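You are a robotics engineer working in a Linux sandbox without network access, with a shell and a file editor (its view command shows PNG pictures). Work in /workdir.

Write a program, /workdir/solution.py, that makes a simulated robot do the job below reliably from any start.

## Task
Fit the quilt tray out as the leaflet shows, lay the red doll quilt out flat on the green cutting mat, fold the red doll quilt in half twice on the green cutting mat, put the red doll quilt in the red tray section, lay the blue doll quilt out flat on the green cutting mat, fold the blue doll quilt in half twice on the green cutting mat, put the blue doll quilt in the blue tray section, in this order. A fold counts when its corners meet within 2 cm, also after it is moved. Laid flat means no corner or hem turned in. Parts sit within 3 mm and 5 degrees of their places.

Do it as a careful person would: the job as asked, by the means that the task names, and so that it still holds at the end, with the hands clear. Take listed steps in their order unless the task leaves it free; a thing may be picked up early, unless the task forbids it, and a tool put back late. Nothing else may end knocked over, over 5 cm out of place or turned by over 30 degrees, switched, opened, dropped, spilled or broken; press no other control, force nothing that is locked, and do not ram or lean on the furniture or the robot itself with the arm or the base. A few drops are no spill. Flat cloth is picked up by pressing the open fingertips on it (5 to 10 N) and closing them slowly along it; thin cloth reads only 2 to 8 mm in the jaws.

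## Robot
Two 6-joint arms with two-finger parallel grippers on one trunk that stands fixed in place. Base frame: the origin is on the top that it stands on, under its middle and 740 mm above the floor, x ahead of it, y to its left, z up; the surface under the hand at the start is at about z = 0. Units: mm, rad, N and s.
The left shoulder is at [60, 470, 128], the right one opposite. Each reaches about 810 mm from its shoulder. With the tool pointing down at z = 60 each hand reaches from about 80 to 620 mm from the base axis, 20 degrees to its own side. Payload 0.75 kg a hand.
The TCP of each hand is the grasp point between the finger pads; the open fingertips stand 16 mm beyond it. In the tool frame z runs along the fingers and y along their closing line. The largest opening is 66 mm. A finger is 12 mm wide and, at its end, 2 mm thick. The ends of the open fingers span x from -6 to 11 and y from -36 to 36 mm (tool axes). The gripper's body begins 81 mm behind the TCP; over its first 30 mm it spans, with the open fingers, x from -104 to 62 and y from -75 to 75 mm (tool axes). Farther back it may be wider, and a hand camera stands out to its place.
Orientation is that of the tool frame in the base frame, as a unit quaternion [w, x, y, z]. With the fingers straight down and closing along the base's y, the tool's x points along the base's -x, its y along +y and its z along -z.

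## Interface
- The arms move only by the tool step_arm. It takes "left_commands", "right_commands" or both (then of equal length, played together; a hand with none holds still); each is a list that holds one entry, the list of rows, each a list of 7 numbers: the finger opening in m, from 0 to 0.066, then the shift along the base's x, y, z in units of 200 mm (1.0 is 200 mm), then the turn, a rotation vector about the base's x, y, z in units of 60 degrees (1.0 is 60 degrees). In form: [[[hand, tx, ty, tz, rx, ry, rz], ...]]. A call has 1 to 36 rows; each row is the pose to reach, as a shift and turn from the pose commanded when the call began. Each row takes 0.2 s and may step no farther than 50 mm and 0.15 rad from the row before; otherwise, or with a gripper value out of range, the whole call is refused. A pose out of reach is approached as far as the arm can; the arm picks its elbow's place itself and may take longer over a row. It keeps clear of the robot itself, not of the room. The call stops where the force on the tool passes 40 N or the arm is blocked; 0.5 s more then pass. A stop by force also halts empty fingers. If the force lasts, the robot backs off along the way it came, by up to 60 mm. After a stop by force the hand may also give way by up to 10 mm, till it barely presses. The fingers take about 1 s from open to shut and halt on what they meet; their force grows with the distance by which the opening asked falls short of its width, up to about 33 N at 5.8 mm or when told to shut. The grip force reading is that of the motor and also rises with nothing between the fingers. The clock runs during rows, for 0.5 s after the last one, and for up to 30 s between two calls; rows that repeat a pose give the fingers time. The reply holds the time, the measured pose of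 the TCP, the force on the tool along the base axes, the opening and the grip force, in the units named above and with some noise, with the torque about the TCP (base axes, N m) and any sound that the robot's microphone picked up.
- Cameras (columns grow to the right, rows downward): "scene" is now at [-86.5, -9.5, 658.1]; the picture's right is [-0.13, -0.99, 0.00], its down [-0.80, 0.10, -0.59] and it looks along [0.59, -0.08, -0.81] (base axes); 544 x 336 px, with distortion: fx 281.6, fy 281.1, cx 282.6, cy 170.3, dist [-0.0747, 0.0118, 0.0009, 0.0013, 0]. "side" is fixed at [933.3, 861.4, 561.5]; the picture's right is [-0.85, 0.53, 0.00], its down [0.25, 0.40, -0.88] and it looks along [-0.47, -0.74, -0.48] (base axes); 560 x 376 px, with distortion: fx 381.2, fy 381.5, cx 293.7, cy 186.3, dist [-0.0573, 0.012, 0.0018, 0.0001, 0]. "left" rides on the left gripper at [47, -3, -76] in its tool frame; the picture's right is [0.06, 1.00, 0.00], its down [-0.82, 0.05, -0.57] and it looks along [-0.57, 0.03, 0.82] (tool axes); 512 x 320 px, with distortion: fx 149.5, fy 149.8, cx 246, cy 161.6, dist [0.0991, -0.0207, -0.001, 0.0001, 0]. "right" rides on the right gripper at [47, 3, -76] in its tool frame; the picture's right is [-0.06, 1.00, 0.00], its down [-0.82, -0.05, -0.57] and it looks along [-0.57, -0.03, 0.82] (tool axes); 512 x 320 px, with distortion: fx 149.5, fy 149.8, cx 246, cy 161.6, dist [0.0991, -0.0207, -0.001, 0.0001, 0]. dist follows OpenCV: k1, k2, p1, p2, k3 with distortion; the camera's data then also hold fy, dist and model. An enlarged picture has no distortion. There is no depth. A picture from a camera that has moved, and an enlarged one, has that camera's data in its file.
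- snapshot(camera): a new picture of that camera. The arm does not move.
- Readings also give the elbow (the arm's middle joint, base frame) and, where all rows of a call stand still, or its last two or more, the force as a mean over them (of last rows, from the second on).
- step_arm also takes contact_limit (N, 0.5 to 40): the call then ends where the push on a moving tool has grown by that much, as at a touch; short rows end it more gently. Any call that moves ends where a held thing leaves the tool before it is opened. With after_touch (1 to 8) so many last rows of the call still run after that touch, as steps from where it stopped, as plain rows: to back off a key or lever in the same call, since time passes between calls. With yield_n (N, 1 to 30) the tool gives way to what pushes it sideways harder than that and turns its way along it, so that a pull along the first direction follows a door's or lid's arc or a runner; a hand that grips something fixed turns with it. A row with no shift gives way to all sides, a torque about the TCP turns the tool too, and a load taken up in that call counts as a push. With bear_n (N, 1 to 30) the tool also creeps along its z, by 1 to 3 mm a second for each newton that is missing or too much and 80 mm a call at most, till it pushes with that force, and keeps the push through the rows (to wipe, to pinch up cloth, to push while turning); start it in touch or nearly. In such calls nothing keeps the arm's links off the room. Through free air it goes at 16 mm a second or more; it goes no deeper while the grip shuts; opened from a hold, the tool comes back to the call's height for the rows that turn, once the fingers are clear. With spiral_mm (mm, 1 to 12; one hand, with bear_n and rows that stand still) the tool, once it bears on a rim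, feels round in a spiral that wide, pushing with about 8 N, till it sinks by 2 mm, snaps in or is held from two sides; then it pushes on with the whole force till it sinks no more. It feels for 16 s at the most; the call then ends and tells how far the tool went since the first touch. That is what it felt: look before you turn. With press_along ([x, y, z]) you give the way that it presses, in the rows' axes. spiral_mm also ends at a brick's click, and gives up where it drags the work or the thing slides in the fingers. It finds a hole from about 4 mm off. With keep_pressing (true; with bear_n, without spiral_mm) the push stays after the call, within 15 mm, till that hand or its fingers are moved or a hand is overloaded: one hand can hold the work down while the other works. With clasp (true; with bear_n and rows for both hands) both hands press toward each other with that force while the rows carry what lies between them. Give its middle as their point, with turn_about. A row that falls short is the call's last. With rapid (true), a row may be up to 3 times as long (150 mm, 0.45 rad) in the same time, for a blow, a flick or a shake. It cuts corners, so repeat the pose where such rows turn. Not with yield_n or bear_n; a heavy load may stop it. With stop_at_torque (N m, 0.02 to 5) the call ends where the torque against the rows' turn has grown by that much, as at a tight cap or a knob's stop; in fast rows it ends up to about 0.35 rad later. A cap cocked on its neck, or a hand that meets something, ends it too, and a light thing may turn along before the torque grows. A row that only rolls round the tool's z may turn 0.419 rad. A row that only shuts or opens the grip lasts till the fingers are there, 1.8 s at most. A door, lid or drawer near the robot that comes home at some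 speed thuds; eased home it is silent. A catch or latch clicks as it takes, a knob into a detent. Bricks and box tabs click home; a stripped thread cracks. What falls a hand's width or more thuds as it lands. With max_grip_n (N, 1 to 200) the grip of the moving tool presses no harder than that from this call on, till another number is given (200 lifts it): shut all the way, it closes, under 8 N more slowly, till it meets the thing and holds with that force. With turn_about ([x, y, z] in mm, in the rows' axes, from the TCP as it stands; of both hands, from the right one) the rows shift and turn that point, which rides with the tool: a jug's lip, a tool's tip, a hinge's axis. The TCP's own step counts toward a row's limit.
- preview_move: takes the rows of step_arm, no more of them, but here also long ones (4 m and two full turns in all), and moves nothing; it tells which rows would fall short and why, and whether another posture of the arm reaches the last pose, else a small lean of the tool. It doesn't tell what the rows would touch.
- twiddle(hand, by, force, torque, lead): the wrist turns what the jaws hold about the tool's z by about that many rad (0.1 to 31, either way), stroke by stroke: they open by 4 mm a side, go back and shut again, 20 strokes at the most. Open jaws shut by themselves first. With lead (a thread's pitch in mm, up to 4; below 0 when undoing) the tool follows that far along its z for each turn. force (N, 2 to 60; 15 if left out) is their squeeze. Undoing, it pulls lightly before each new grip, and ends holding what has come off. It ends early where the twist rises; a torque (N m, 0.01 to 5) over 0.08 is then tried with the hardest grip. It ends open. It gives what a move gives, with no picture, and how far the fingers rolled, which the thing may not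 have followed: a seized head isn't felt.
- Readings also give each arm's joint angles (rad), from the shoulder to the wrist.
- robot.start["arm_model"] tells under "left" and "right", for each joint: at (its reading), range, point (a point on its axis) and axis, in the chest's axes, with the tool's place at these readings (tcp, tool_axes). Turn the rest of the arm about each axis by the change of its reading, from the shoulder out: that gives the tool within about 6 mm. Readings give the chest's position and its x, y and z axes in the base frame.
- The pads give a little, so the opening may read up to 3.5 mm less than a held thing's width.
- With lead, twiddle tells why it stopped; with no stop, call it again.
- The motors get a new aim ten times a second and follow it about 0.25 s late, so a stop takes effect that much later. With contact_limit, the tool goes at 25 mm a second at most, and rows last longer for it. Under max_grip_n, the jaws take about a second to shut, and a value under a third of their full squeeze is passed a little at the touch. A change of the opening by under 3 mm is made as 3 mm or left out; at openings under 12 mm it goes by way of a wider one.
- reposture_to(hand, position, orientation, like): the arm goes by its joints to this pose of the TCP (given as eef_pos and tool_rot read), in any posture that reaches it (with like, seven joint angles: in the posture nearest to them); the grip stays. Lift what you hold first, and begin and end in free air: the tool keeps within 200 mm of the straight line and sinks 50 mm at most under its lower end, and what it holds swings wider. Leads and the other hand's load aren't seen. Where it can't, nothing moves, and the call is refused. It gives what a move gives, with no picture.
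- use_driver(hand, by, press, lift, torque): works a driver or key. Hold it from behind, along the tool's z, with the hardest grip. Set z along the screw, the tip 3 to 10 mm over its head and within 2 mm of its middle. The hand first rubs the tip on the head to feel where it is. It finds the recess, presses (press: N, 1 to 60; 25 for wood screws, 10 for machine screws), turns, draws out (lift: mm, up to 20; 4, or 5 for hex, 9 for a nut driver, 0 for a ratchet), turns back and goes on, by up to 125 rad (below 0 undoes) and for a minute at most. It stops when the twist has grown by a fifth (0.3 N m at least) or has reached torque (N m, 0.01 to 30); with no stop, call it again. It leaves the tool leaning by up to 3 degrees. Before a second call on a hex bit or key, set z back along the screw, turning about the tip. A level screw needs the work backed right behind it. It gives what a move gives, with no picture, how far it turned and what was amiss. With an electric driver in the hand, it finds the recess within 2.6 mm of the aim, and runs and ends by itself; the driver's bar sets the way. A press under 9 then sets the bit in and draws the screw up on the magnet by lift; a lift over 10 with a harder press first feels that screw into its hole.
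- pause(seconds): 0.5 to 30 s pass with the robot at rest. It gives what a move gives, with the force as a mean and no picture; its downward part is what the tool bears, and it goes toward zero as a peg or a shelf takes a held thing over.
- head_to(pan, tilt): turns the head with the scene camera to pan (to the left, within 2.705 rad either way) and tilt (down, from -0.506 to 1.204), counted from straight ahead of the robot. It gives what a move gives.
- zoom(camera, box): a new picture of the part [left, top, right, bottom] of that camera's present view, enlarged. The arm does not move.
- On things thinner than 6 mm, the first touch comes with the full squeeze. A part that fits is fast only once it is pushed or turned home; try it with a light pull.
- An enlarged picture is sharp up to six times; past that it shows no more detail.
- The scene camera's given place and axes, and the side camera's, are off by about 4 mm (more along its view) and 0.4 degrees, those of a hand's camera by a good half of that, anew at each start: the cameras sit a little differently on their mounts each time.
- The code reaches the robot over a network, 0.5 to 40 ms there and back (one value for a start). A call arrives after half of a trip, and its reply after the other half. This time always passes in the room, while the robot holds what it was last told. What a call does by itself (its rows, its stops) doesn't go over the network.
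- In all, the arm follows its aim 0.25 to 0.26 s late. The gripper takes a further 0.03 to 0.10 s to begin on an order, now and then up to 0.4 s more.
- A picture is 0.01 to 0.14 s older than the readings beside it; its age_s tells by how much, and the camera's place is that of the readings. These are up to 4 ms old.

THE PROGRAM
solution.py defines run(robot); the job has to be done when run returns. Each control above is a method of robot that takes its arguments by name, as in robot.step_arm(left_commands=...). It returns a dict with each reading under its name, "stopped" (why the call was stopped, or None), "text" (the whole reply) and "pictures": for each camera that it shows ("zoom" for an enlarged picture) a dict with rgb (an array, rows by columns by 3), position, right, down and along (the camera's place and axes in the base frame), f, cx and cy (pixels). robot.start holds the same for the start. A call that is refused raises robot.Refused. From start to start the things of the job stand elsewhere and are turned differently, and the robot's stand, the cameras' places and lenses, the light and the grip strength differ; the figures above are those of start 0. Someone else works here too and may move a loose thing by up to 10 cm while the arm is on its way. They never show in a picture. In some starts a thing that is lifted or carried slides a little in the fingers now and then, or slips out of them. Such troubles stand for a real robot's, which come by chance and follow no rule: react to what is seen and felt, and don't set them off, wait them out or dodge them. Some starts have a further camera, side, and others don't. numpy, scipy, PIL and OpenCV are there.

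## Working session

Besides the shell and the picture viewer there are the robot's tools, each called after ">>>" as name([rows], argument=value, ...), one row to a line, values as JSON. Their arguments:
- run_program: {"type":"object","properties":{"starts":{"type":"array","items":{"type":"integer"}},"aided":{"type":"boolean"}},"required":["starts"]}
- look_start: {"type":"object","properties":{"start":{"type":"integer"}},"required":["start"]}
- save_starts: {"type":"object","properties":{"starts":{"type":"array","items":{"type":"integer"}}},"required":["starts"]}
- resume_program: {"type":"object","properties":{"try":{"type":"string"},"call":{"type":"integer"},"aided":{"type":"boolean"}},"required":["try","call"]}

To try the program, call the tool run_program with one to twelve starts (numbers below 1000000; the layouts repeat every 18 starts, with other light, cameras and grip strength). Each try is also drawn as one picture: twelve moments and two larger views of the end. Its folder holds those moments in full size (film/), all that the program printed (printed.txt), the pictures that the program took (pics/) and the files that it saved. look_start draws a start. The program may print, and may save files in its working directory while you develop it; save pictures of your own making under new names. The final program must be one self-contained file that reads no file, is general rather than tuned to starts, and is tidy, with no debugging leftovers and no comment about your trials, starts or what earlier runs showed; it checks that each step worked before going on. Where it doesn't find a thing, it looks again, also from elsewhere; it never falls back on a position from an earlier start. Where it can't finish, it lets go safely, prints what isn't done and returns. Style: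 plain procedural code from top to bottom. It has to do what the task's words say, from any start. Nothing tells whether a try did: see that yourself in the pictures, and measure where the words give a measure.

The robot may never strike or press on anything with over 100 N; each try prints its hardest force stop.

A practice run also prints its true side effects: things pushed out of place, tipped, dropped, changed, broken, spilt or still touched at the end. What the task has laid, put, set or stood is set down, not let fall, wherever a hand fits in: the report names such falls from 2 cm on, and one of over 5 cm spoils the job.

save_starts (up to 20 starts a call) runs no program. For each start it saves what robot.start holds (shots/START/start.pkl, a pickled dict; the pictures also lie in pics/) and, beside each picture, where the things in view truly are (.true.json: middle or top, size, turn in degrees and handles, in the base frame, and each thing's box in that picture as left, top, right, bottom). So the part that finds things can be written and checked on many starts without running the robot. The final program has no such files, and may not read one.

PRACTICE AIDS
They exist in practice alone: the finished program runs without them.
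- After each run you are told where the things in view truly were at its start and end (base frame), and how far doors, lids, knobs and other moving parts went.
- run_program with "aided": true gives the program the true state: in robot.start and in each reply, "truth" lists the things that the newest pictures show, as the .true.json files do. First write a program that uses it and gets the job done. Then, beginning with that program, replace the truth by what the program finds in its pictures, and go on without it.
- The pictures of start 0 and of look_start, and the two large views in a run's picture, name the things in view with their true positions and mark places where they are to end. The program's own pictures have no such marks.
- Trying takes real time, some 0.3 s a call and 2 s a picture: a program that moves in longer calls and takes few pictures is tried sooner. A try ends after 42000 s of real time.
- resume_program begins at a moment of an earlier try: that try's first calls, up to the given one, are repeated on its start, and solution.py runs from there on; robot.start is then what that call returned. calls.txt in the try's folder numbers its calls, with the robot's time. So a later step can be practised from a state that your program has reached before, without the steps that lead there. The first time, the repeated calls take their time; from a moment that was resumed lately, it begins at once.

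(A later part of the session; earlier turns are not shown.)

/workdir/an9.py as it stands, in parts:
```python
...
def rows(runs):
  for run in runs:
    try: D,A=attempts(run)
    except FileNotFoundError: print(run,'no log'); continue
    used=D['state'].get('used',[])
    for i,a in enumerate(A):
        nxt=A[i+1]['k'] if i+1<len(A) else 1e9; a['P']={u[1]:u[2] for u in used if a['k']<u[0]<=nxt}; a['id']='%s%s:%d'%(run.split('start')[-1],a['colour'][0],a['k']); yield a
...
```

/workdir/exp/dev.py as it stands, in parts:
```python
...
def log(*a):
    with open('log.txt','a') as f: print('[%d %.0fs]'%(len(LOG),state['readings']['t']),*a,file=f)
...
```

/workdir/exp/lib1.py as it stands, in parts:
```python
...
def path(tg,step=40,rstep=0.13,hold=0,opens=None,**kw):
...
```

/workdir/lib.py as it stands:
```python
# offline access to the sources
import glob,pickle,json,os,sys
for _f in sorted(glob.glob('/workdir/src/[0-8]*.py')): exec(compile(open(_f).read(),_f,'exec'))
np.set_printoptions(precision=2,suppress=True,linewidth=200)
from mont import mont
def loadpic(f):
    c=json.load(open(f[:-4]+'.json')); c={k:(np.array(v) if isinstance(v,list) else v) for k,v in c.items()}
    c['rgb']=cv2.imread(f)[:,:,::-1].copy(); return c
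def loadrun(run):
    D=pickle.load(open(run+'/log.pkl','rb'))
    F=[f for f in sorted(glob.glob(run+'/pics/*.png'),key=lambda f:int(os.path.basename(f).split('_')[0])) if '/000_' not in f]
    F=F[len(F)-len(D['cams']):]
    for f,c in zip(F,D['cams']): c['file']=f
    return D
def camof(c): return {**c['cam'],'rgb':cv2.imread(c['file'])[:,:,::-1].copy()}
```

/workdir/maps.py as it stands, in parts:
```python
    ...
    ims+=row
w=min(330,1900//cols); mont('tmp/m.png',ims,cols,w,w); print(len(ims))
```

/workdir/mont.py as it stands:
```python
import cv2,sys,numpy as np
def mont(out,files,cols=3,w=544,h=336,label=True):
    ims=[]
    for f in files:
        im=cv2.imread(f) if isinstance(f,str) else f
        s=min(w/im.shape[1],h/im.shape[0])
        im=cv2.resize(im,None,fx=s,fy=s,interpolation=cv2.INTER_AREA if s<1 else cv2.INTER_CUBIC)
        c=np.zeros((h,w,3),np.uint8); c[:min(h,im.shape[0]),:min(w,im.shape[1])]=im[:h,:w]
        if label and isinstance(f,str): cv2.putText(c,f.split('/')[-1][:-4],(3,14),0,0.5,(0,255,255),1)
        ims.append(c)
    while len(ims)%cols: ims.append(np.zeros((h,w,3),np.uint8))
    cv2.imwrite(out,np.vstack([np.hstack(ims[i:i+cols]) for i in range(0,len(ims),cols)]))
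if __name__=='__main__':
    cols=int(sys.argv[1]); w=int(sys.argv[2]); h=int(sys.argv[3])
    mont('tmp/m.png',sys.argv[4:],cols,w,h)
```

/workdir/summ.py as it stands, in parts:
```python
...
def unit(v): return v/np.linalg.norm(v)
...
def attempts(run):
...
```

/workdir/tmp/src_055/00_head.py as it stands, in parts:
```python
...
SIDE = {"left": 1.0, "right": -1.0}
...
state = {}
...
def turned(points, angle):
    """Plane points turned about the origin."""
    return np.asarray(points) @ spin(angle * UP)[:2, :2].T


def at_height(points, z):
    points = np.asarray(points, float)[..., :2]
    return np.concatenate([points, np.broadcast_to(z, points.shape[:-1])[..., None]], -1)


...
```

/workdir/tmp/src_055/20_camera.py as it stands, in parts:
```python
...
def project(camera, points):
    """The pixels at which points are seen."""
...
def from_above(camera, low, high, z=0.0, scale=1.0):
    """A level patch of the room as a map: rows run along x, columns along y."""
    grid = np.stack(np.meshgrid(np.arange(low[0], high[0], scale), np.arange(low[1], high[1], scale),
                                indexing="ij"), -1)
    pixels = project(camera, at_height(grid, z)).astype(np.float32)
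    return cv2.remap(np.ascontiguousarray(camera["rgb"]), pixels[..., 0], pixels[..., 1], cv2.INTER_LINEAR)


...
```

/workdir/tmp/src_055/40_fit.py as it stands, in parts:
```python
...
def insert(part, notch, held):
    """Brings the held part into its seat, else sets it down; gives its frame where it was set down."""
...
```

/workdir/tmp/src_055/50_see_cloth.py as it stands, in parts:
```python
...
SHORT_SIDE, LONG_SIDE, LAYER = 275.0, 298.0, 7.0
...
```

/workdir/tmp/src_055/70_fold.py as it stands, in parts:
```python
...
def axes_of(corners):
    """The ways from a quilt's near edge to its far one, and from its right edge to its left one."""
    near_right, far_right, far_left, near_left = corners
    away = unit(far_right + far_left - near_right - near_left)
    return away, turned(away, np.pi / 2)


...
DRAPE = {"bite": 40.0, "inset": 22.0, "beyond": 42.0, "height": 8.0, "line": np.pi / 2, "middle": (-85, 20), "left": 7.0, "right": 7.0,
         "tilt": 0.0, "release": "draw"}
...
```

```bash
cd /workdir; cp -r src tmp/src_055
cat > tmp/crop2.py <<'EOF'
import sys; sys.path.insert(0,'/workdir')
from lib import *
import summ
ims=[]
for arg in sys.argv[2:]:
    run,k=arg.split(':'); run=glob.glob('runs/'+run.replace('_','_start'))[0]; _,A=summ.attempts(run); D=loadrun(run)
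    a=[a for a in A if a['k']==int(k)][0]
    for n in sys.argv[1].split(','):
        c=D['cams'][a['st'][n]['k']]; cam=camof(c); C=a['st'][n]['C']; m=C.mean(0)
        im=from_above(cam,(m[0]-40,m[1]-175),(m[0]+110,m[1]+175),10,0.6)[::-1,::-1,::-1].copy()
        cv2.putText(im,arg,(4,22),0,0.7,(0,255,255),2); ims.append(im)
mont('tmp/m.png',ims,3,530,228)
EOF
python3 tmp/crop2.py fold_by_hem 055_33:28 055_39:29 055_43:33 055_41:29 055_37:26 055_36:27 055_35:28 055_38:26 055_42:29; python3 maps.py runs/055_start41 >/dev/null; cp tmp/m.png tmp/m2.png;  python3 tmp/crop2.py fold_by_hem 055_33:28 055_39:29 055_43:33 055_41:29 055_37:26 055_36:27 055_35:28 055_38:26 055_42:29
```

```text
Traceback (most recent call last):
  File "/workdir/maps.py", line 4, in <module>
    cols=int(sys.argv[1]); colour=sys.argv[2]; ims=[]
ValueError: invalid literal for int() with base 10: 'runs/055_start41'
```

View /workdir/tmp/m.png

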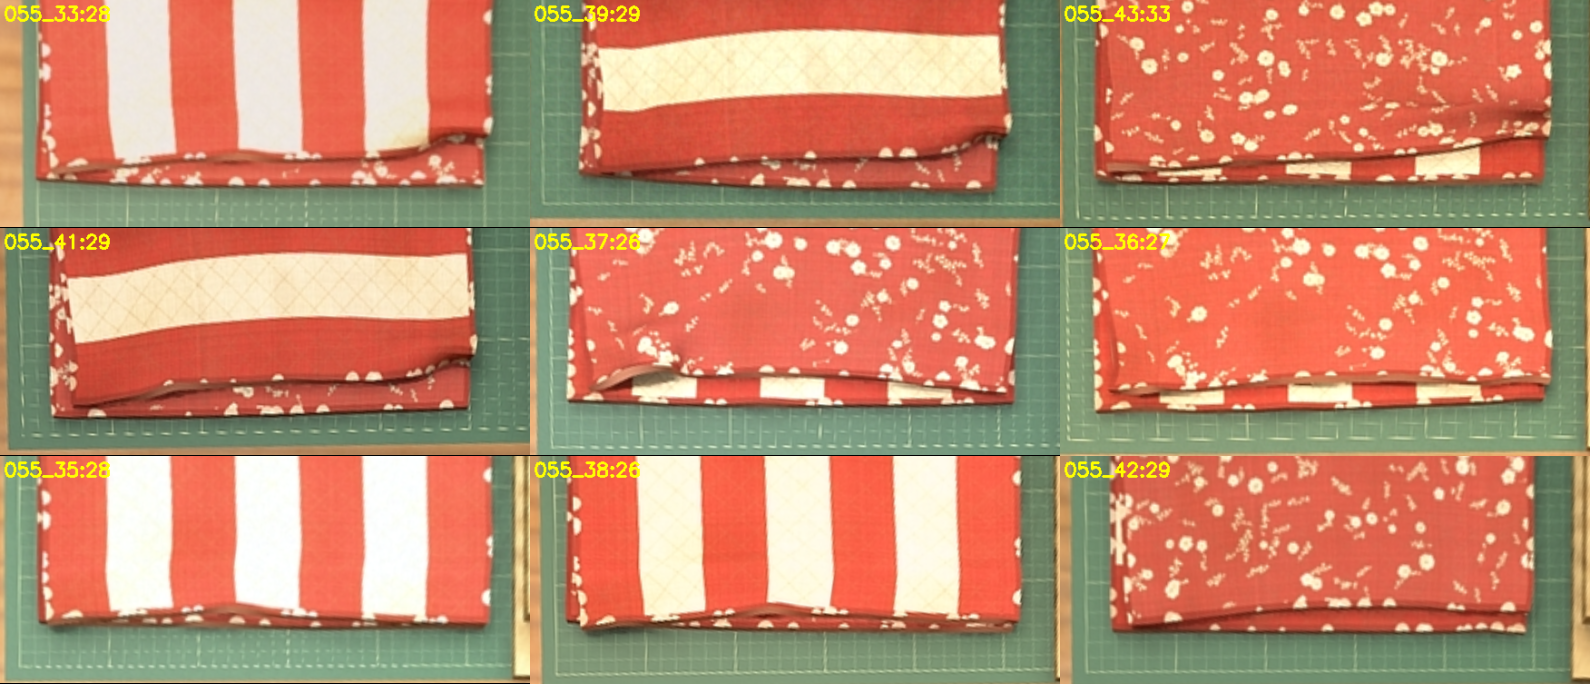

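View /workdir/tmp/m2.png

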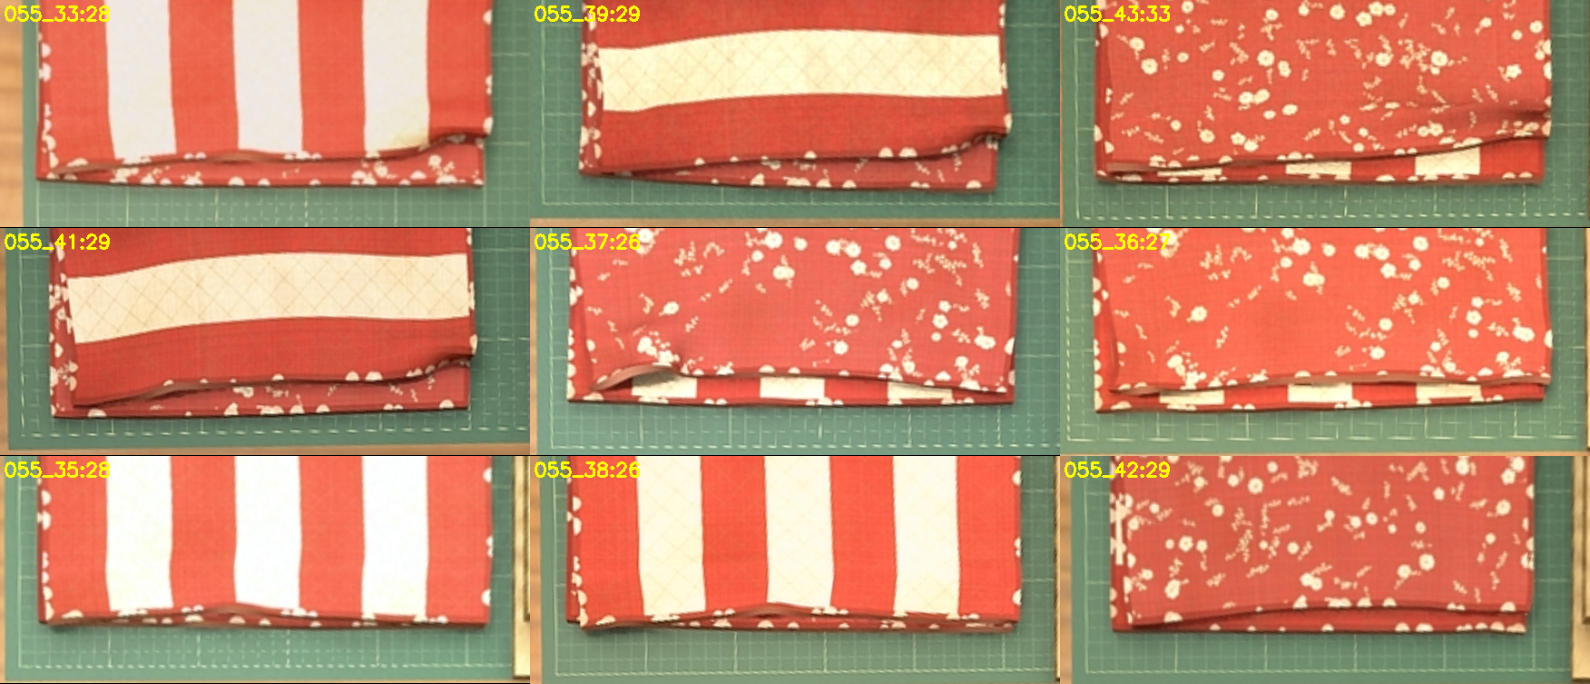

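```bash
cd /workdir && cat maps.py; python3 maps.py 6 red runs/055_start41
```

```text
# maps.py cols colour runs... : outline pictures with grasps
import sys
from lib import *
cols=int(sys.argv[1]); colour=sys.argv[2]; ims=[]
for run in sys.argv[3:]:
    run,_,rng=run.partition(':'); D=loadrun(run); state.clear(); state.update(D['state']); row=[]
    for k,c in enumerate(D['cams']):
        if 'outline' not in c or (colour!='all' and not c['tag'].startswith(colour)): continue
        m=from_above(camof(c),*table_limits(),0.0,CELL)[:,:,::-1].copy(); P=lambda p:np.round((np.asarray(p)[...,:2]-table_limits()[0])/CELL)[...,::-1].astype(np.int32)
        if c['outline'] is not None: cv2.polylines(m,[P(c['outline'])],True,(0,255,255),1)
        for g in c.get('grasps',[]): cv2.circle(m,tuple(int(v) for v in P(g)),5,(255,0,255),-1)
        q=[t for t in c['truth'] or [] if t['name']==c['tag'].split()[0]+' doll quilt']
        if q and 'true mat' in state:
            for p in q[0]['own_corners']: cv2.circle(m,tuple(int(v) for v in P(turned(p[:2]-state['true mat'],state['mat'][2])+state['mat'][:2])),3,(0,0,0),-1)
        m=m[::-1,::-1][95:470,135:510].copy(); cv2.putText(m,run.split('start')[1]+' #%d '%c['n']+c['tag'][4:].replace('lay_by_',''),(4,24),0,0.75,(0,0,0),2); row.append(m)
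    if rng: a,b=rng.split(','); row=row[int(a):int(b)]
    ims+=row
w=min(330,1900//cols); mont('tmp/m.png',ims,cols,w,w); print(len(ims))
22
```

View /workdir/tmp/m.png

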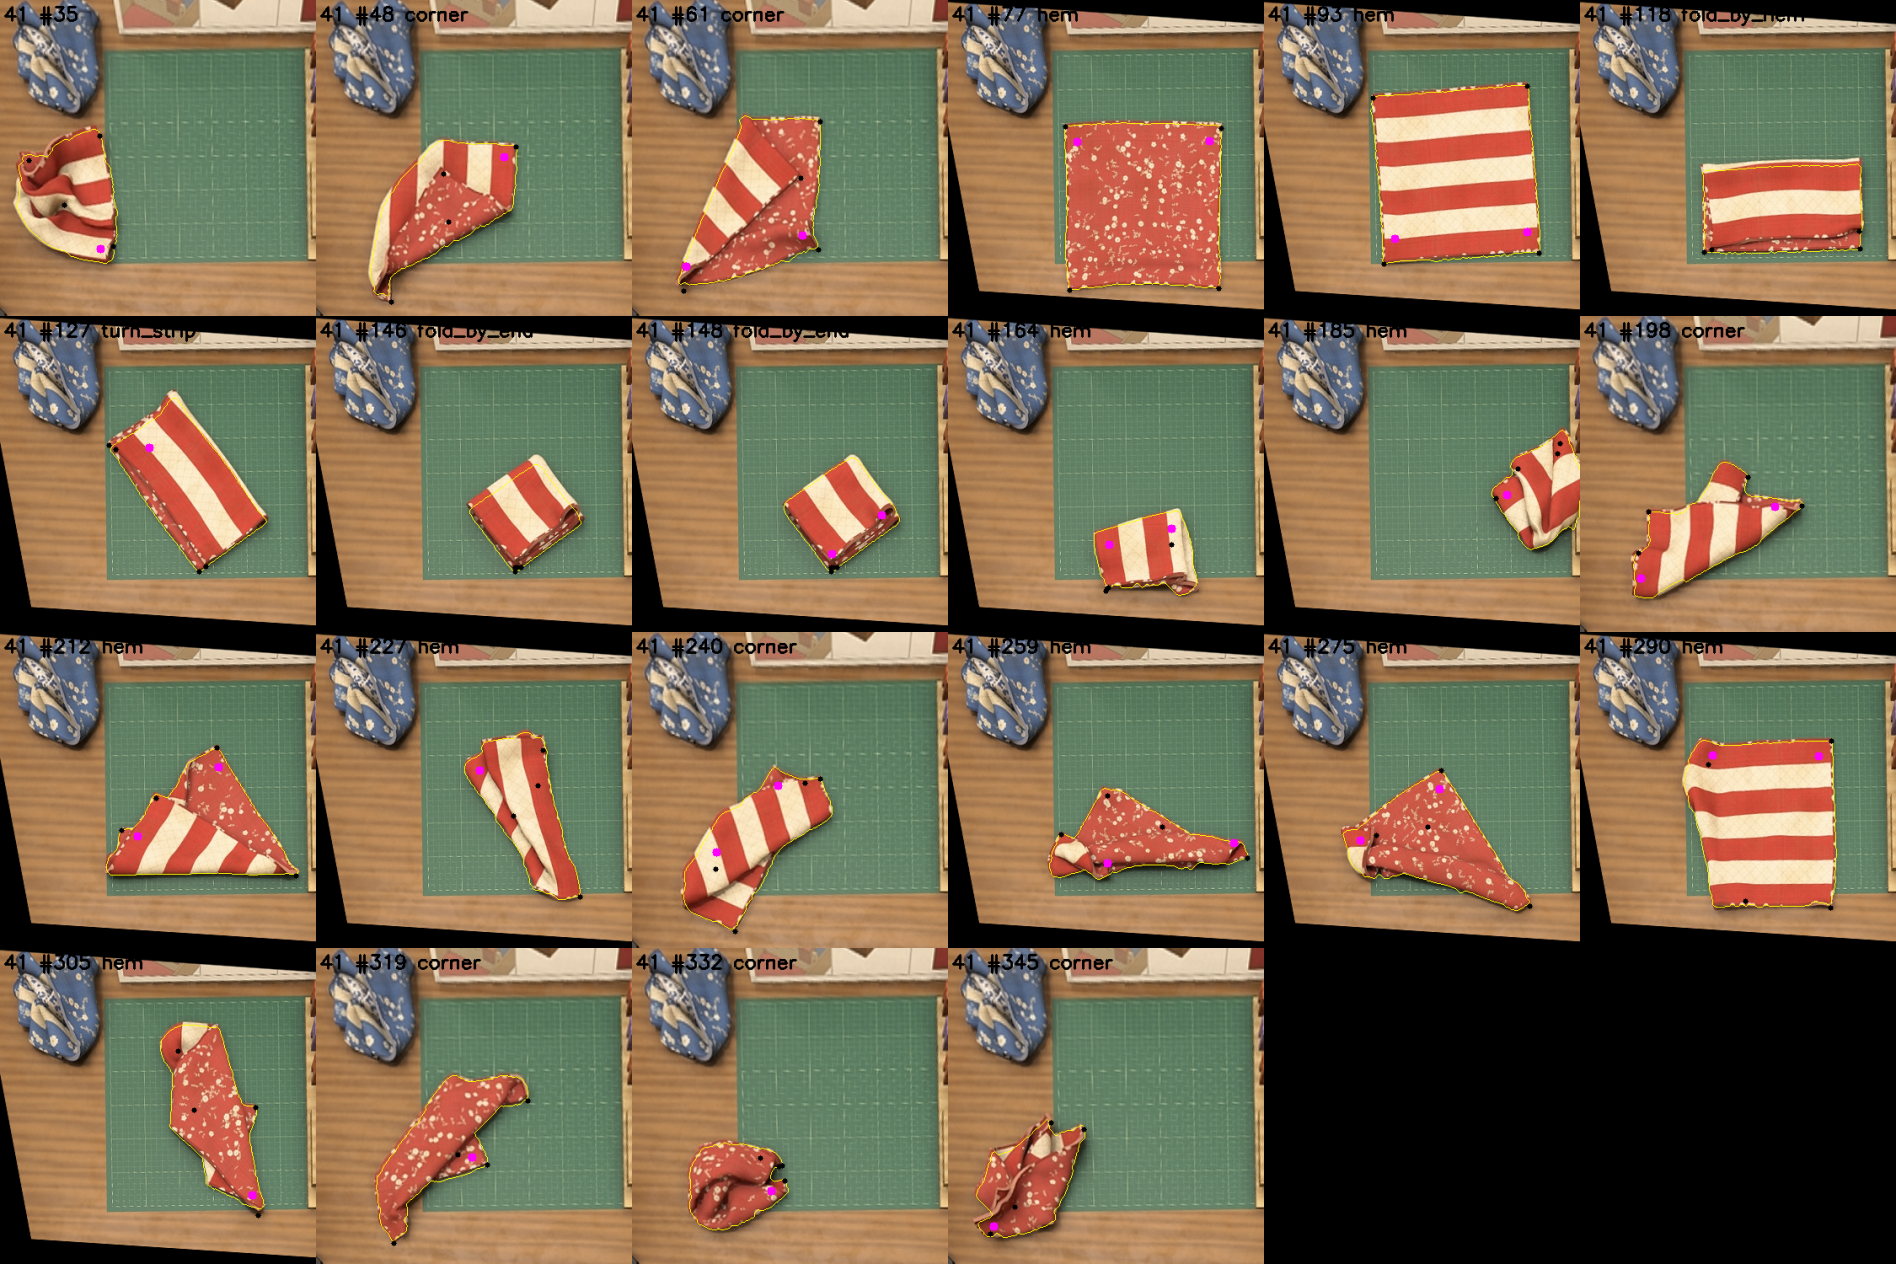

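```bash
cd /workdir && cat >> src/50_see_cloth.py <<'EOF'


def pattern_at(camera, corner, hems, z, margin=0):
    """The fine pattern beside a corner, as a map along its two hems."""
    steps = np.arange(2 - margin, 62 + margin)
    places = corner + np.stack(np.meshgrid(steps, steps, indexing="ij"), -1) @ hems
    pixels = project(camera, at_height(places, z)).astype(np.float32)
    light = np.log(camera["rgb"][..., 1] + 20.0).astype(np.float32)
    fine = cv2.GaussianBlur(light, (0, 0), 0.8) - cv2.GaussianBlur(light, (0, 0), 3.0)
    return cv2.remap(np.tanh(fine / 0.12), pixels[..., 0], pixels[..., 1], cv2.INTER_LINEAR)


def corner_by_pattern(camera, pattern, corner, hems, z):
    """Where a corner with a known pattern lies on top, near a place; or None."""
    best = (0.35, None)
    for turn in np.arange(-0.2, 0.21, 0.025):
        match = cv2.matchTemplate(pattern_at(camera, corner, turned(hems, turn), z, 24), pattern, cv2.TM_CCOEFF_NORMED)
        if match.max() > best[0]:
            best = (match.max(), corner + (np.array(np.unravel_index(match.argmax(), match.shape)) - 24) @ turned(hems, turn))
    state["match"] = best[0]
    return best[1]
EOF
cat > tmp/t2.py <<'EOF'
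import sys; sys.path.insert(0,'/workdir')
from lib import *
import summ,an9
I=summ.I; E1=[];E2=[]
for run in sorted(glob.glob('runs/055*')):
    D=loadrun(run)
    for a in an9.rows([run]):
        S=a['st']
        if 'fold_by_hem' not in S: continue
        flat=camof(D['cams'][a['k']]); F=a['seenflat']; aw,lw=axes_of(F); lo=S['f1mid']['lower']; l2=unit(lo['left']-lo['right']); a2=turned(l2,-np.pi/2); cam=camof(D['cams'][S['fold_by_hem']['k']]); C=S['fold_by_hem']['C']; s=a['id']
        for h,t,b in (('left',3,2),('right',0,1)):
            pat=pattern_at(flat,F[t],np.array([aw,-SIDE[h]*lw]),LAYER); p=corner_by_pattern(cam,pat,lo[h],np.array([a2,-SIDE[h]*l2]),2*LAYER); L=lambda d:np.array([d[:2]@a2,d[:2]@l2])
            s+=' | true(%s) q%.2f '%(I(L(C[t]-C[b])),state['match'])
            if p is not None: e=L(p-lo[h])-L(C[t]-C[b]); s+='err(%s)'%I(e); E1.append(np.r_[SIDE[h],e])
        if 'fold_by_end' in S:
            cam=camof(D['cams'][S['fold_by_end']['k']]); C=S['fold_by_end']['C']; a3,l3=axes_of(S['turn_strip']['corners']); lo=S['f2mid']['lower']['left']; L=lambda d:np.array([d[:2]@a3,d[:2]@l3])
            pat=pattern_at(flat,F[2],np.array([-lw,-aw]),LAYER); p=corner_by_pattern(cam,pat,lo,np.array([a3,-l3]),4*LAYER)
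            s+=' || true(%s) z%d q%.2f '%(I(L(C[2]-C[1])),C[2,2],state['match'])
            if p is not None: e=L(p-lo)-L(C[2]-C[1]); s+='err(%s)'%I(e); E2.append(e)
        print(s)
E1=np.array(E1); mad=lambda e:(np.median(e,0),1.48*np.median(abs(e-np.median(e,0)),0))
print(mad(E1[E1[:,0]>0,1:]),mad(E1[E1[:,0]<0,1:]),mad(np.array(E2)))
EOF
python3 tmp/t2.py
```

```text
33r:28 | true(0,-12) q0.83 err(6,-1) | true(31,0) q0.70 err(-9,-6) || true(13,-6) z24 q0.79 err(3,10)
33r:63 | true(4,-8) q0.80 err(1,4) | true(25,1) q0.71 err(-19,-6) || true(13,-2) z38 q0.61 err(0,2)
33r:94 | true(6,-13) q0.73 err(0,0) | true(14,-5) q0.95 err(-1,2) || true(3,-1) z22 q0.66 err(-1,3)
34r:33 | true(9,-12) q0.86 err(2,2) | true(5,2) q0.75 err(2,-2) || true(14,5) z21 q0.61 err(-2,7)
34r:66 | true(8,-19) q0.60 err(6,4) | true(13,-4) q0.75 err(-8,2) || true(16,1) z29 q0.38 err(-7,3)
35r:28 | true(-4,-6) q0.82 err(1,-1) | true(0,0) q0.94 err(-2,-2) || true(14,-1) z22 q0.85 err(2,6)
35r:62 | true(2,-14) q0.76 err(1,4) | true(10,-2) q0.52 err(-2,-7) || true(8,-7) z26 q0.64 err(-3,7)
35r:94 | true(2,-17) q0.85 err(3,3) | true(8,-1) q0.89 err(0,-2) || true(12,-13) z24 q0.70 err(-6,0)
36r:27 | true(11,-10) q0.68 err(-1,0) | true(8,-3) q0.85 err(4,-1) || true(1,0) z26 q0.51 err(0,5)
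36r:54 | true(1,-15) q0.88 err(1,4) | true(16,-8) q0.73 err(6,1) || true(6,4) z23 q0.60 err(-2,3)
36r:90 | true(-7,-7) q0.61 err(17,-4) | true(4,1) q0.64 err(3,-1) || true(7,-6) z27 q0.47 err(-6,5)
37r:26 | true(4,-16) q0.37 err(14,6) | true(4,6) q0.88 err(1,-5) || true(5,-2) z24 q0.61 err(-3,3)
37r:65 | true(3,-18) q0.81 err(2,0) | true(19,0) q0.89 err(-3,-1) || true(14,3) z22 q0.68 err(-5,4)
37r:90 | true(-1,-13) q0.77 err(9,6) | true(15,1) q0.46 err(1,-8) || true(4,-1) z22 q0.64 err(-10,0)
38r:26 | true(-8,-11) q0.84 err(5,-2) | true(2,-2) q0.89 err(0,-2) || true(16,2) z24 q0.71 err(-2,6)
38r:60 | true(8,-11) q0.38 err(1,5) | true(11,-1) q0.73 err(2,-4) || true(9,-5) z24 q0.64 err(-2,5)
38r:94 | true(13,-19) q0.40 err(-1,-4) | true(18,-2) q0.92 err(-7,2) || true(4,-1) z19 q0.81 err(-1,5)
39r:29 | true(0,-14) q0.72 err(4,2) | true(35,-5) q0.64 err(-17,-1) || true(13,1) z21 q0.67 err(3,2)
39r:58 | true(0,-14) q0.73 err(-2,4) | true(7,-6) q0.94 err(-2,1) || true(4,-4) z20 q0.63 err(0,4)
39r:99 | true(1,-16) q0.38 err(4,5) | true(6,-6) q0.83 err(-5,4) || true(0,-5) z27 q0.46 err(-3,5)
40r:29 | true(2,-13) q0.64 err(-4,1) | true(18,1) q0.43 err(-10,-2) || true(14,-3) z29 q0.51 err(-6,5)
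40r:56 | true(-5,-23) q0.78 err(2,6) | true(7,1) q0.59 err(18,-7) || true(14,-4) z21 q0.74 err(-1,7)
40r:103 | true(2,-15) q0.68 err(3,3) | true(-10,-17) q0.70 err(17,12) || true(14,-3) z24 q0.56 err(-3,4)
41r:29 | true(4,-14) q0.86 err(-2,-6) | true(31,0) q0.54 err(-19,-2) || true(5,-5) z27 q0.61 err(-4,2)
42r:29 | true(2,-13) q0.81 err(0,2) | true(11,-1) q0.86 err(0,-5) || true(10,-7) z23 q0.60 err(-3,5)
42r:57 | true(-4,-13) q0.53 err(15,-3) | true(-1,-5) q0.75 err(22,5) || true(37,-41) z32 q0.35 
42r:85 | true(8,-14) q0.65 err(4,1) | true(16,-1) q0.65 err(2,4) || true(4,-3) z21 q0.72 err(1,5)
43r:33 | true(2,-9) q0.63 err(4,3) | true(26,-3) q0.39 err(-2,-1) || true(6,0) z21 q0.48 err(-1,5)
43r:74 | true(9,-9) q0.65 err(1,2) | true(12,-1) q0.85 err(-7,-6) || true(8,-1) z27 q0.54 err(-1,1)
44r:29 | true(4,-14) q0.70 err(0,1) | true(17,-4) q0.83 err(-2,1) || true(-3,-6) z29 q0.59 err(-5,5)
44r:64 | true(3,-12) q0.88 err(4,0) | true(11,5) q0.46 err(13,-8) || true(9,-4) z24 q0.73 err(-5,2)
44r:101 | true(-6,-14) q0.67 err(5,3) | true(13,-5) q0.87 err(-1,-2) || true(-5,-2) z21 q0.62 err(-2,7)
(array([2.09, 1.91]), array([2.96, 2.91])) (array([-1.4 , -1.88]), array([5.24, 4.49])) (array([-1.78,  4.58]), array([2.24, 2.05]))
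```

```bash
cd /workdir; ls; wc -l src/*; cat src/00_head.py src/10_arm.py
```

```text
an1.py
an2.py
an3.py
an4.py
an5.py
an6.py
an7.py
an8.py
an9.py
build.sh
cam.py
cols.py
cols2.py
dims.py
exp
fric.py
fric2.py
fric3.py
ik.py
kin.py
lag.py
lib.py
maps.py
matfit.py
mk.sh
mkresume.py
mock.py
mont.py
pics
runs
shots
show.py
shows.py
solution.py
src
stages.py
start0
summ.py
tfit.py
tfit2.py
tips.py
tmp
var.sh
   78 src/00_head.py
  210 src/10_arm.py
  269 src/20_camera.py
  209 src/30_shapes.py
  314 src/40_fit.py
  149 src/50_see_cloth.py
  274 src/60_flatten.py
  277 src/70_fold.py
   31 src/90_main.py
 1811 total
"""Fits out the quilt tray, then flattens, folds and stows the two doll quilts.

Lengths are in mm and angles in rad. A hand's pose is the six numbers
(x, y, z of the fingertips, yaw, lean toward x, lean toward y). At yaw 0 the
fingers close along y and the hand's camera looks ahead, along x.
"""
import re

import cv2
import numpy as np
from scipy import ndimage
from scipy.spatial.transform import Rotation

HANDS = ("left", "right")
SIDE = {"left": 1.0, "right": -1.0}
SHOULDER = {hand: np.array([60.0, 470.0 * SIDE[hand], 128.0]) for hand in HANDS}
PARK = {hand: np.array([250.0, 490.0 * SIDE[hand], 200.0, 0, 0, 0]) for hand in HANDS}
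UPPER_ARM, FOREARM, WRIST_TO_TIP, TCP_TO_TIP = 306.0, 300.0, 216.0, 16.0
WRIST_REACH, FULL_REACH = 572.0, 590.0
JOINT_PLAY = np.array([1.8, 12.0, 6.0, 3.0, 2.5, 2.0]) / 1000
RUN_UP = np.array([18.0, 45.0, 40.0, 28.0, 28.0, 28.0]) / 1000
FINGERS_DOWN = np.diag([-1.0, 1.0, -1.0])
UP, DOWN = np.array([0.0, 0.0, 1.0]), [0, 0, -1]
WIDE_OPEN, THINNEST, FINGER_MIDDLE = 66.0, 0.8, 4.0

MAT_HALF, MAT_GRID = 190.0, 60.0
FLOOR, HOLDER_TOP, NOTCH, GROOVE = 6.0, 8.0, 44.0, 12.0
# Tones against the mat's, and their spread.
COLOURS = {"cedar": ((0.5, 0.78, -0.12), (0.13, 0.3, 0.3)), "lavender": ((0.83, 0, -0.08), (0.2, 0.2, 0.4)),
           "pale": ((0.2, 0.3, 0.25), (0.18, 0.3, 0.25)), "red": ((1.0, 0.95, -0.52), (0.2, 0.25, 0.5)),
           "blue": ((0.53, -0.39, -0.3), (0.15, 0.2, 0.5))}

state = {}


class Unfinished(Exception):
    """A step could not be completed."""


# ---------------------------------------------------------------- geometry

def unit(vector):
    return vector / max(np.linalg.norm(vector), 1e-9)


def heading(angle):
    return np.array([np.cos(angle), np.sin(angle)])


def bearing(vector):
    return np.arctan2(vector[1], vector[0])


def wrap(angle, period=2 * np.pi):
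    return (angle + period / 2) % period - period / 2


def spin(rotation_vector):
    return Rotation.from_rotvec(rotation_vector).as_matrix()


def spin_between(before, after):
    return Rotation.from_matrix(after @ before.T).as_rotvec()


def turned(points, angle):
    """Plane points turned about the origin."""
    return np.asarray(points) @ spin(angle * UP)[:2, :2].T


def at_height(points, z):
    points = np.asarray(points, float)[..., :2]
    return np.concatenate([points, np.broadcast_to(z, points.shape[:-1])[..., None]], -1)


def raised(pose, by):
    return pose + np.array([0, 0, by, 0, 0, 0])


# ---------------------------------------------------------------- arms

def call(name, **arguments):
    reply = getattr(state["robot"], name)(**arguments)
    state["readings"].update(reply)
    if not reply["stopped"] and "out of reach" in reply["text"]:
        return {**reply, "stopped": "out of reach"}
    return reply


def tool_axes(pose):
    return spin([pose[5], -pose[4], 0]) @ spin(pose[3] * UP) @ FINGERS_DOWN


def outward(hand, point):
    """The bearing of a point as seen from the hand's shoulder."""
    return bearing(point[:2] - SHOULDER[hand][:2])


def pose_of(hand, tip, axes):
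    lean = unit(axes[:2, 2]) * np.arccos(np.clip(-axes[2, 2], -1, 1))
    upright = spin([-lean[1], lean[0], 0]) @ axes @ FINGERS_DOWN
    middle = outward(hand, tip)
    return np.r_[tip, middle + wrap(bearing(upright[:, 0]) - middle), lean]


def wrist_distance(hand, pose):
    return np.linalg.norm(pose[:3] - WRIST_TO_TIP * tool_axes(pose)[:, 2] - SHOULDER[hand])


def reaching(hand, point, yaw, least_lean=0.0, level=False, reach=WRIST_REACH):
    """The pose at a point that leans outward no more than the reach needs.

    With level, it leans only so that both fingertips stay equally high.
    """
    away = heading(outward(hand, point))
    if level:
        away = heading(yaw) * np.sign(heading(yaw) @ away)
    for lean in np.arange(least_lean, 1.45, 0.02):
        pose = np.r_[point, yaw, away * lean]
        if wrist_distance(hand, pose) < reach:
            break
    return pose


def jacobian(hand, tip, axes):
    """How the fingertips shift and turn with each of the six joints."""
    shoulder = SHOULDER[hand]
    wrist = tip - WRIST_TO_TIP * axes[:, 2]
    line = unit(wrist - shoulder)
    length = np.clip(np.linalg.norm(wrist - shoulder), 100, 600)
    across = unit(np.cross(UP, line))
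    part = (length ** 2 + UPPER_ARM ** 2 - FOREARM ** 2) / (2 * length)
    elbow = shoulder + line * part + np.cross(line, across) * np.sqrt(UPPER_ARM ** 2 - part ** 2)
    fore = unit(wrist - elbow)
    joints = np.array([UP, across, across, fore, unit(np.cross(fore, axes[:, 2])), axes[:, 2]])
    pivots = np.array([shoulder, shoulder, elbow, wrist, wrist, tip])
    return np.vstack([np.cross(joints, tip - pivots).T, joints.T])


def error_terms(hand, tip, axes):
    """The pose error per unit of each joint, tool and base offset."""
    none, eye = np.zeros((3, 3)), np.eye(3)
    lever = np.cross(eye, tip - SHOULDER[hand]).T
    return np.hstack([0.03 * jacobian(hand, tip, axes),
                      np.block([[3 * axes, none], [none, 0.005 * axes]]),
                      np.block([[6 * eye, 0.012 * lever], [none, 0.012 * eye]])])


def pose_error(hand, tip, axes):
    return error_terms(hand, tip, axes) @ state["offsets"][hand] + np.r_[axes @ state["fingers"][hand], 0, 0, 0]


def read_tool(hand):
    """The fingertips' place and the tool's axes as the motors read them."""
    w, x, y, z = state["readings"][hand + "_tool_rot"]
    axes = Rotation.from_quat([x, y, z, w]).as_matrix()
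    return np.array(state["readings"][hand + "_eef_pos"]) + TCP_TO_TIP * axes[:, 2], axes


def true_tool(hand):
    tip, axes = read_tool(hand)
    error = pose_error(hand, tip, axes)
    return tip + error[:3], spin(error[3:]) @ axes


def where(hand):
    return pose_of(hand, *true_tool(hand))


def as_read(hand, pose):
    """What the motors will read when the hand truly is at a pose."""
    tip, axes = pose[:3], tool_axes(pose)
    for _ in range(2):
        error = pose_error(hand, tip, axes)
        tip, axes = pose[:3] - error[:3], spin(-error[3:]) @ tool_axes(pose)
    return tip, axes


def gap(hand):
    return state["readings"][hand + "_finger_gap"]


def joint_turns(joints, shift):
    weight = np.array([1, 1, 1, 200, 200, 200.0])
    return np.linalg.lstsq(joints * weight[:, None], shift * weight, rcond=1e-2)[0]


def rows_along(hand, poses, run_up=None):
    """The step_arm rows through poses, the first of which is the present one.

    A joint that changes direction is sent farther by its play. With run_up
    (a distance per pose), all joints come to the last pose the way they sink.
    """
    slack, sent, before = state["slack"][hand], [], None
    for index, pose in enumerate(poses):
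        tip, axes = as_read(hand, pose)
        joints, back = jacobian(hand, tip, axes), 0.0
        if before and run_up:
            slack = np.where(joint_turns(joints, np.r_[-UP, 0, 0, 0]) < -3e-4, -1.0, 1.0)
            back = run_up[index] * RUN_UP
        elif before:
            turns = joint_turns(joints, np.r_[tip - before[0], spin_between(before[1], axes)])
            slack = np.clip(slack + np.clip(turns / 4e-4, -1, 1), -1, 1)
        before = tip, axes
        extra = joints @ ((JOINT_PLAY - back) * slack)
        axes = spin(extra[3:]) @ axes
        sent.append((tip + extra[:3] - TCP_TO_TIP * axes[:, 2], axes))
    state["slack"][hand] = slack
    return [np.r_[state["opening"][hand] / 1000, (tcp - sent[0][0]) / 200,
                  spin_between(sent[0][1], axes) / (np.pi / 3)].tolist() for tcp, axes in sent[1:]]


def within_reach(hand, pose):
    """A pose, leaned farther outward if the arm is too short for it."""
    for _ in range(80):
        if wrist_distance(hand, pose) < FULL_REACH or np.hypot(*pose[4:]) > 1.55:
            break
        pose = pose + np.r_[0, 0, 0, 0, 0.02 * heading(outward(hand, pose))]
    return pose


def move(ways, step=34.0, rest=0, **options):
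    """Moves hands together, each through its pose or poses; tells why it was stopped, if it was."""
    ways = {hand: np.vstack([where(hand), [within_reach(hand, pose) for pose in np.atleast_2d(way)]])
            for hand, way in ways.items()}
    legs = np.array([np.diff(way, axis=0) for way in ways.values()])
    length = np.linalg.norm(legs[..., :3], axis=2) / step
    turn = (abs(legs[..., 3]) + np.linalg.norm(legs[..., 4:], axis=2)) / 0.11
    marks = np.r_[0, np.cumsum(np.maximum(length, turn).max(0) + 1e-6)]
    times = np.linspace(0, marks[-1], max(2, int(np.ceil(marks[-1]))) + 1)
    times = np.r_[times, [marks[-1]] * rest]
    poses = {hand: np.array([np.interp(times, marks, column) for column in way.T]).T
             for hand, way in ways.items()}
    for first in range(0, len(times) - 1, 36):
        commands = {hand + "_commands": [rows_along(hand, poses[hand][first:first + 37])] for hand in ways}
        stopped = call("step_arm", **commands, **options)["stopped"]
        if stopped and "left the tool" in stopped and all(gap(hand) > THINNEST for hand in ways):
            row = first + int(re.search(r"\d+", stopped).group())
            ahead = {hand: way[min(np.searchsorted(marks, times[row]), len(way) - 1):] for hand, way in ways.items()}
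            return move(ahead, step, rest, **options)
        if stopped:
            return stopped
    return None


def miss(hand, goal):
    """How far a hand is from a pose; height and turns count for less."""
    return np.linalg.norm((where(hand) - goal) * [1, 1, 0.3, 40, 40, 40])


def settle(goals, within=0.6, tries=3):
    """Brings hands in free air exactly to poses: they back off upward and creep in."""
    run_up = [0, 0.2, 0.6, 1, 1, 0.7, 0.45, 0.28, 0.16, 0.08, 0.03, 0]
    far = {hand: goal for hand, goal in goals.items() if miss(hand, goal) > 8}
    if far:
        move(far)
    for _ in range(tries):
        commands = {}
        for hand, goal in goals.items():
            poses = [*np.linspace(where(hand), goal, 4), *[goal] * 8]
            commands[hand + "_commands"] = [rows_along(hand, poses, run_up)]
        call("step_arm", **commands)
        goals = {hand: goal for hand, goal in goals.items() if miss(hand, goal) > within}
        if not goals:
            return


def hold_still(hands, rows=1, **options):
    commands = {hand + "_commands": [[[state["opening"][hand] / 1000] + [0.0] * 6] * rows] for hand in hands}
    return call("step_arm", **commands, **options)["stopped"]


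def grip(hands, opening, **options):
    for hand in hands:
        state["opening"][hand] = opening
    return hold_still(hands, **options)


def park(hands=HANDS):
    """Takes hands up and out to the sides, clear of the work and of the scene camera's view."""
    ways = {}
    for hand in hands:
        now = where(hand)
        if np.linalg.norm(now[:3] - PARK[hand][:3]) > 40:
            ways[hand] = [reaching(hand, at_height(now, max(now[2], 130)), now[3], np.hypot(*now[4:])), PARK[hand]]
    if ways:
        move(ways)
```

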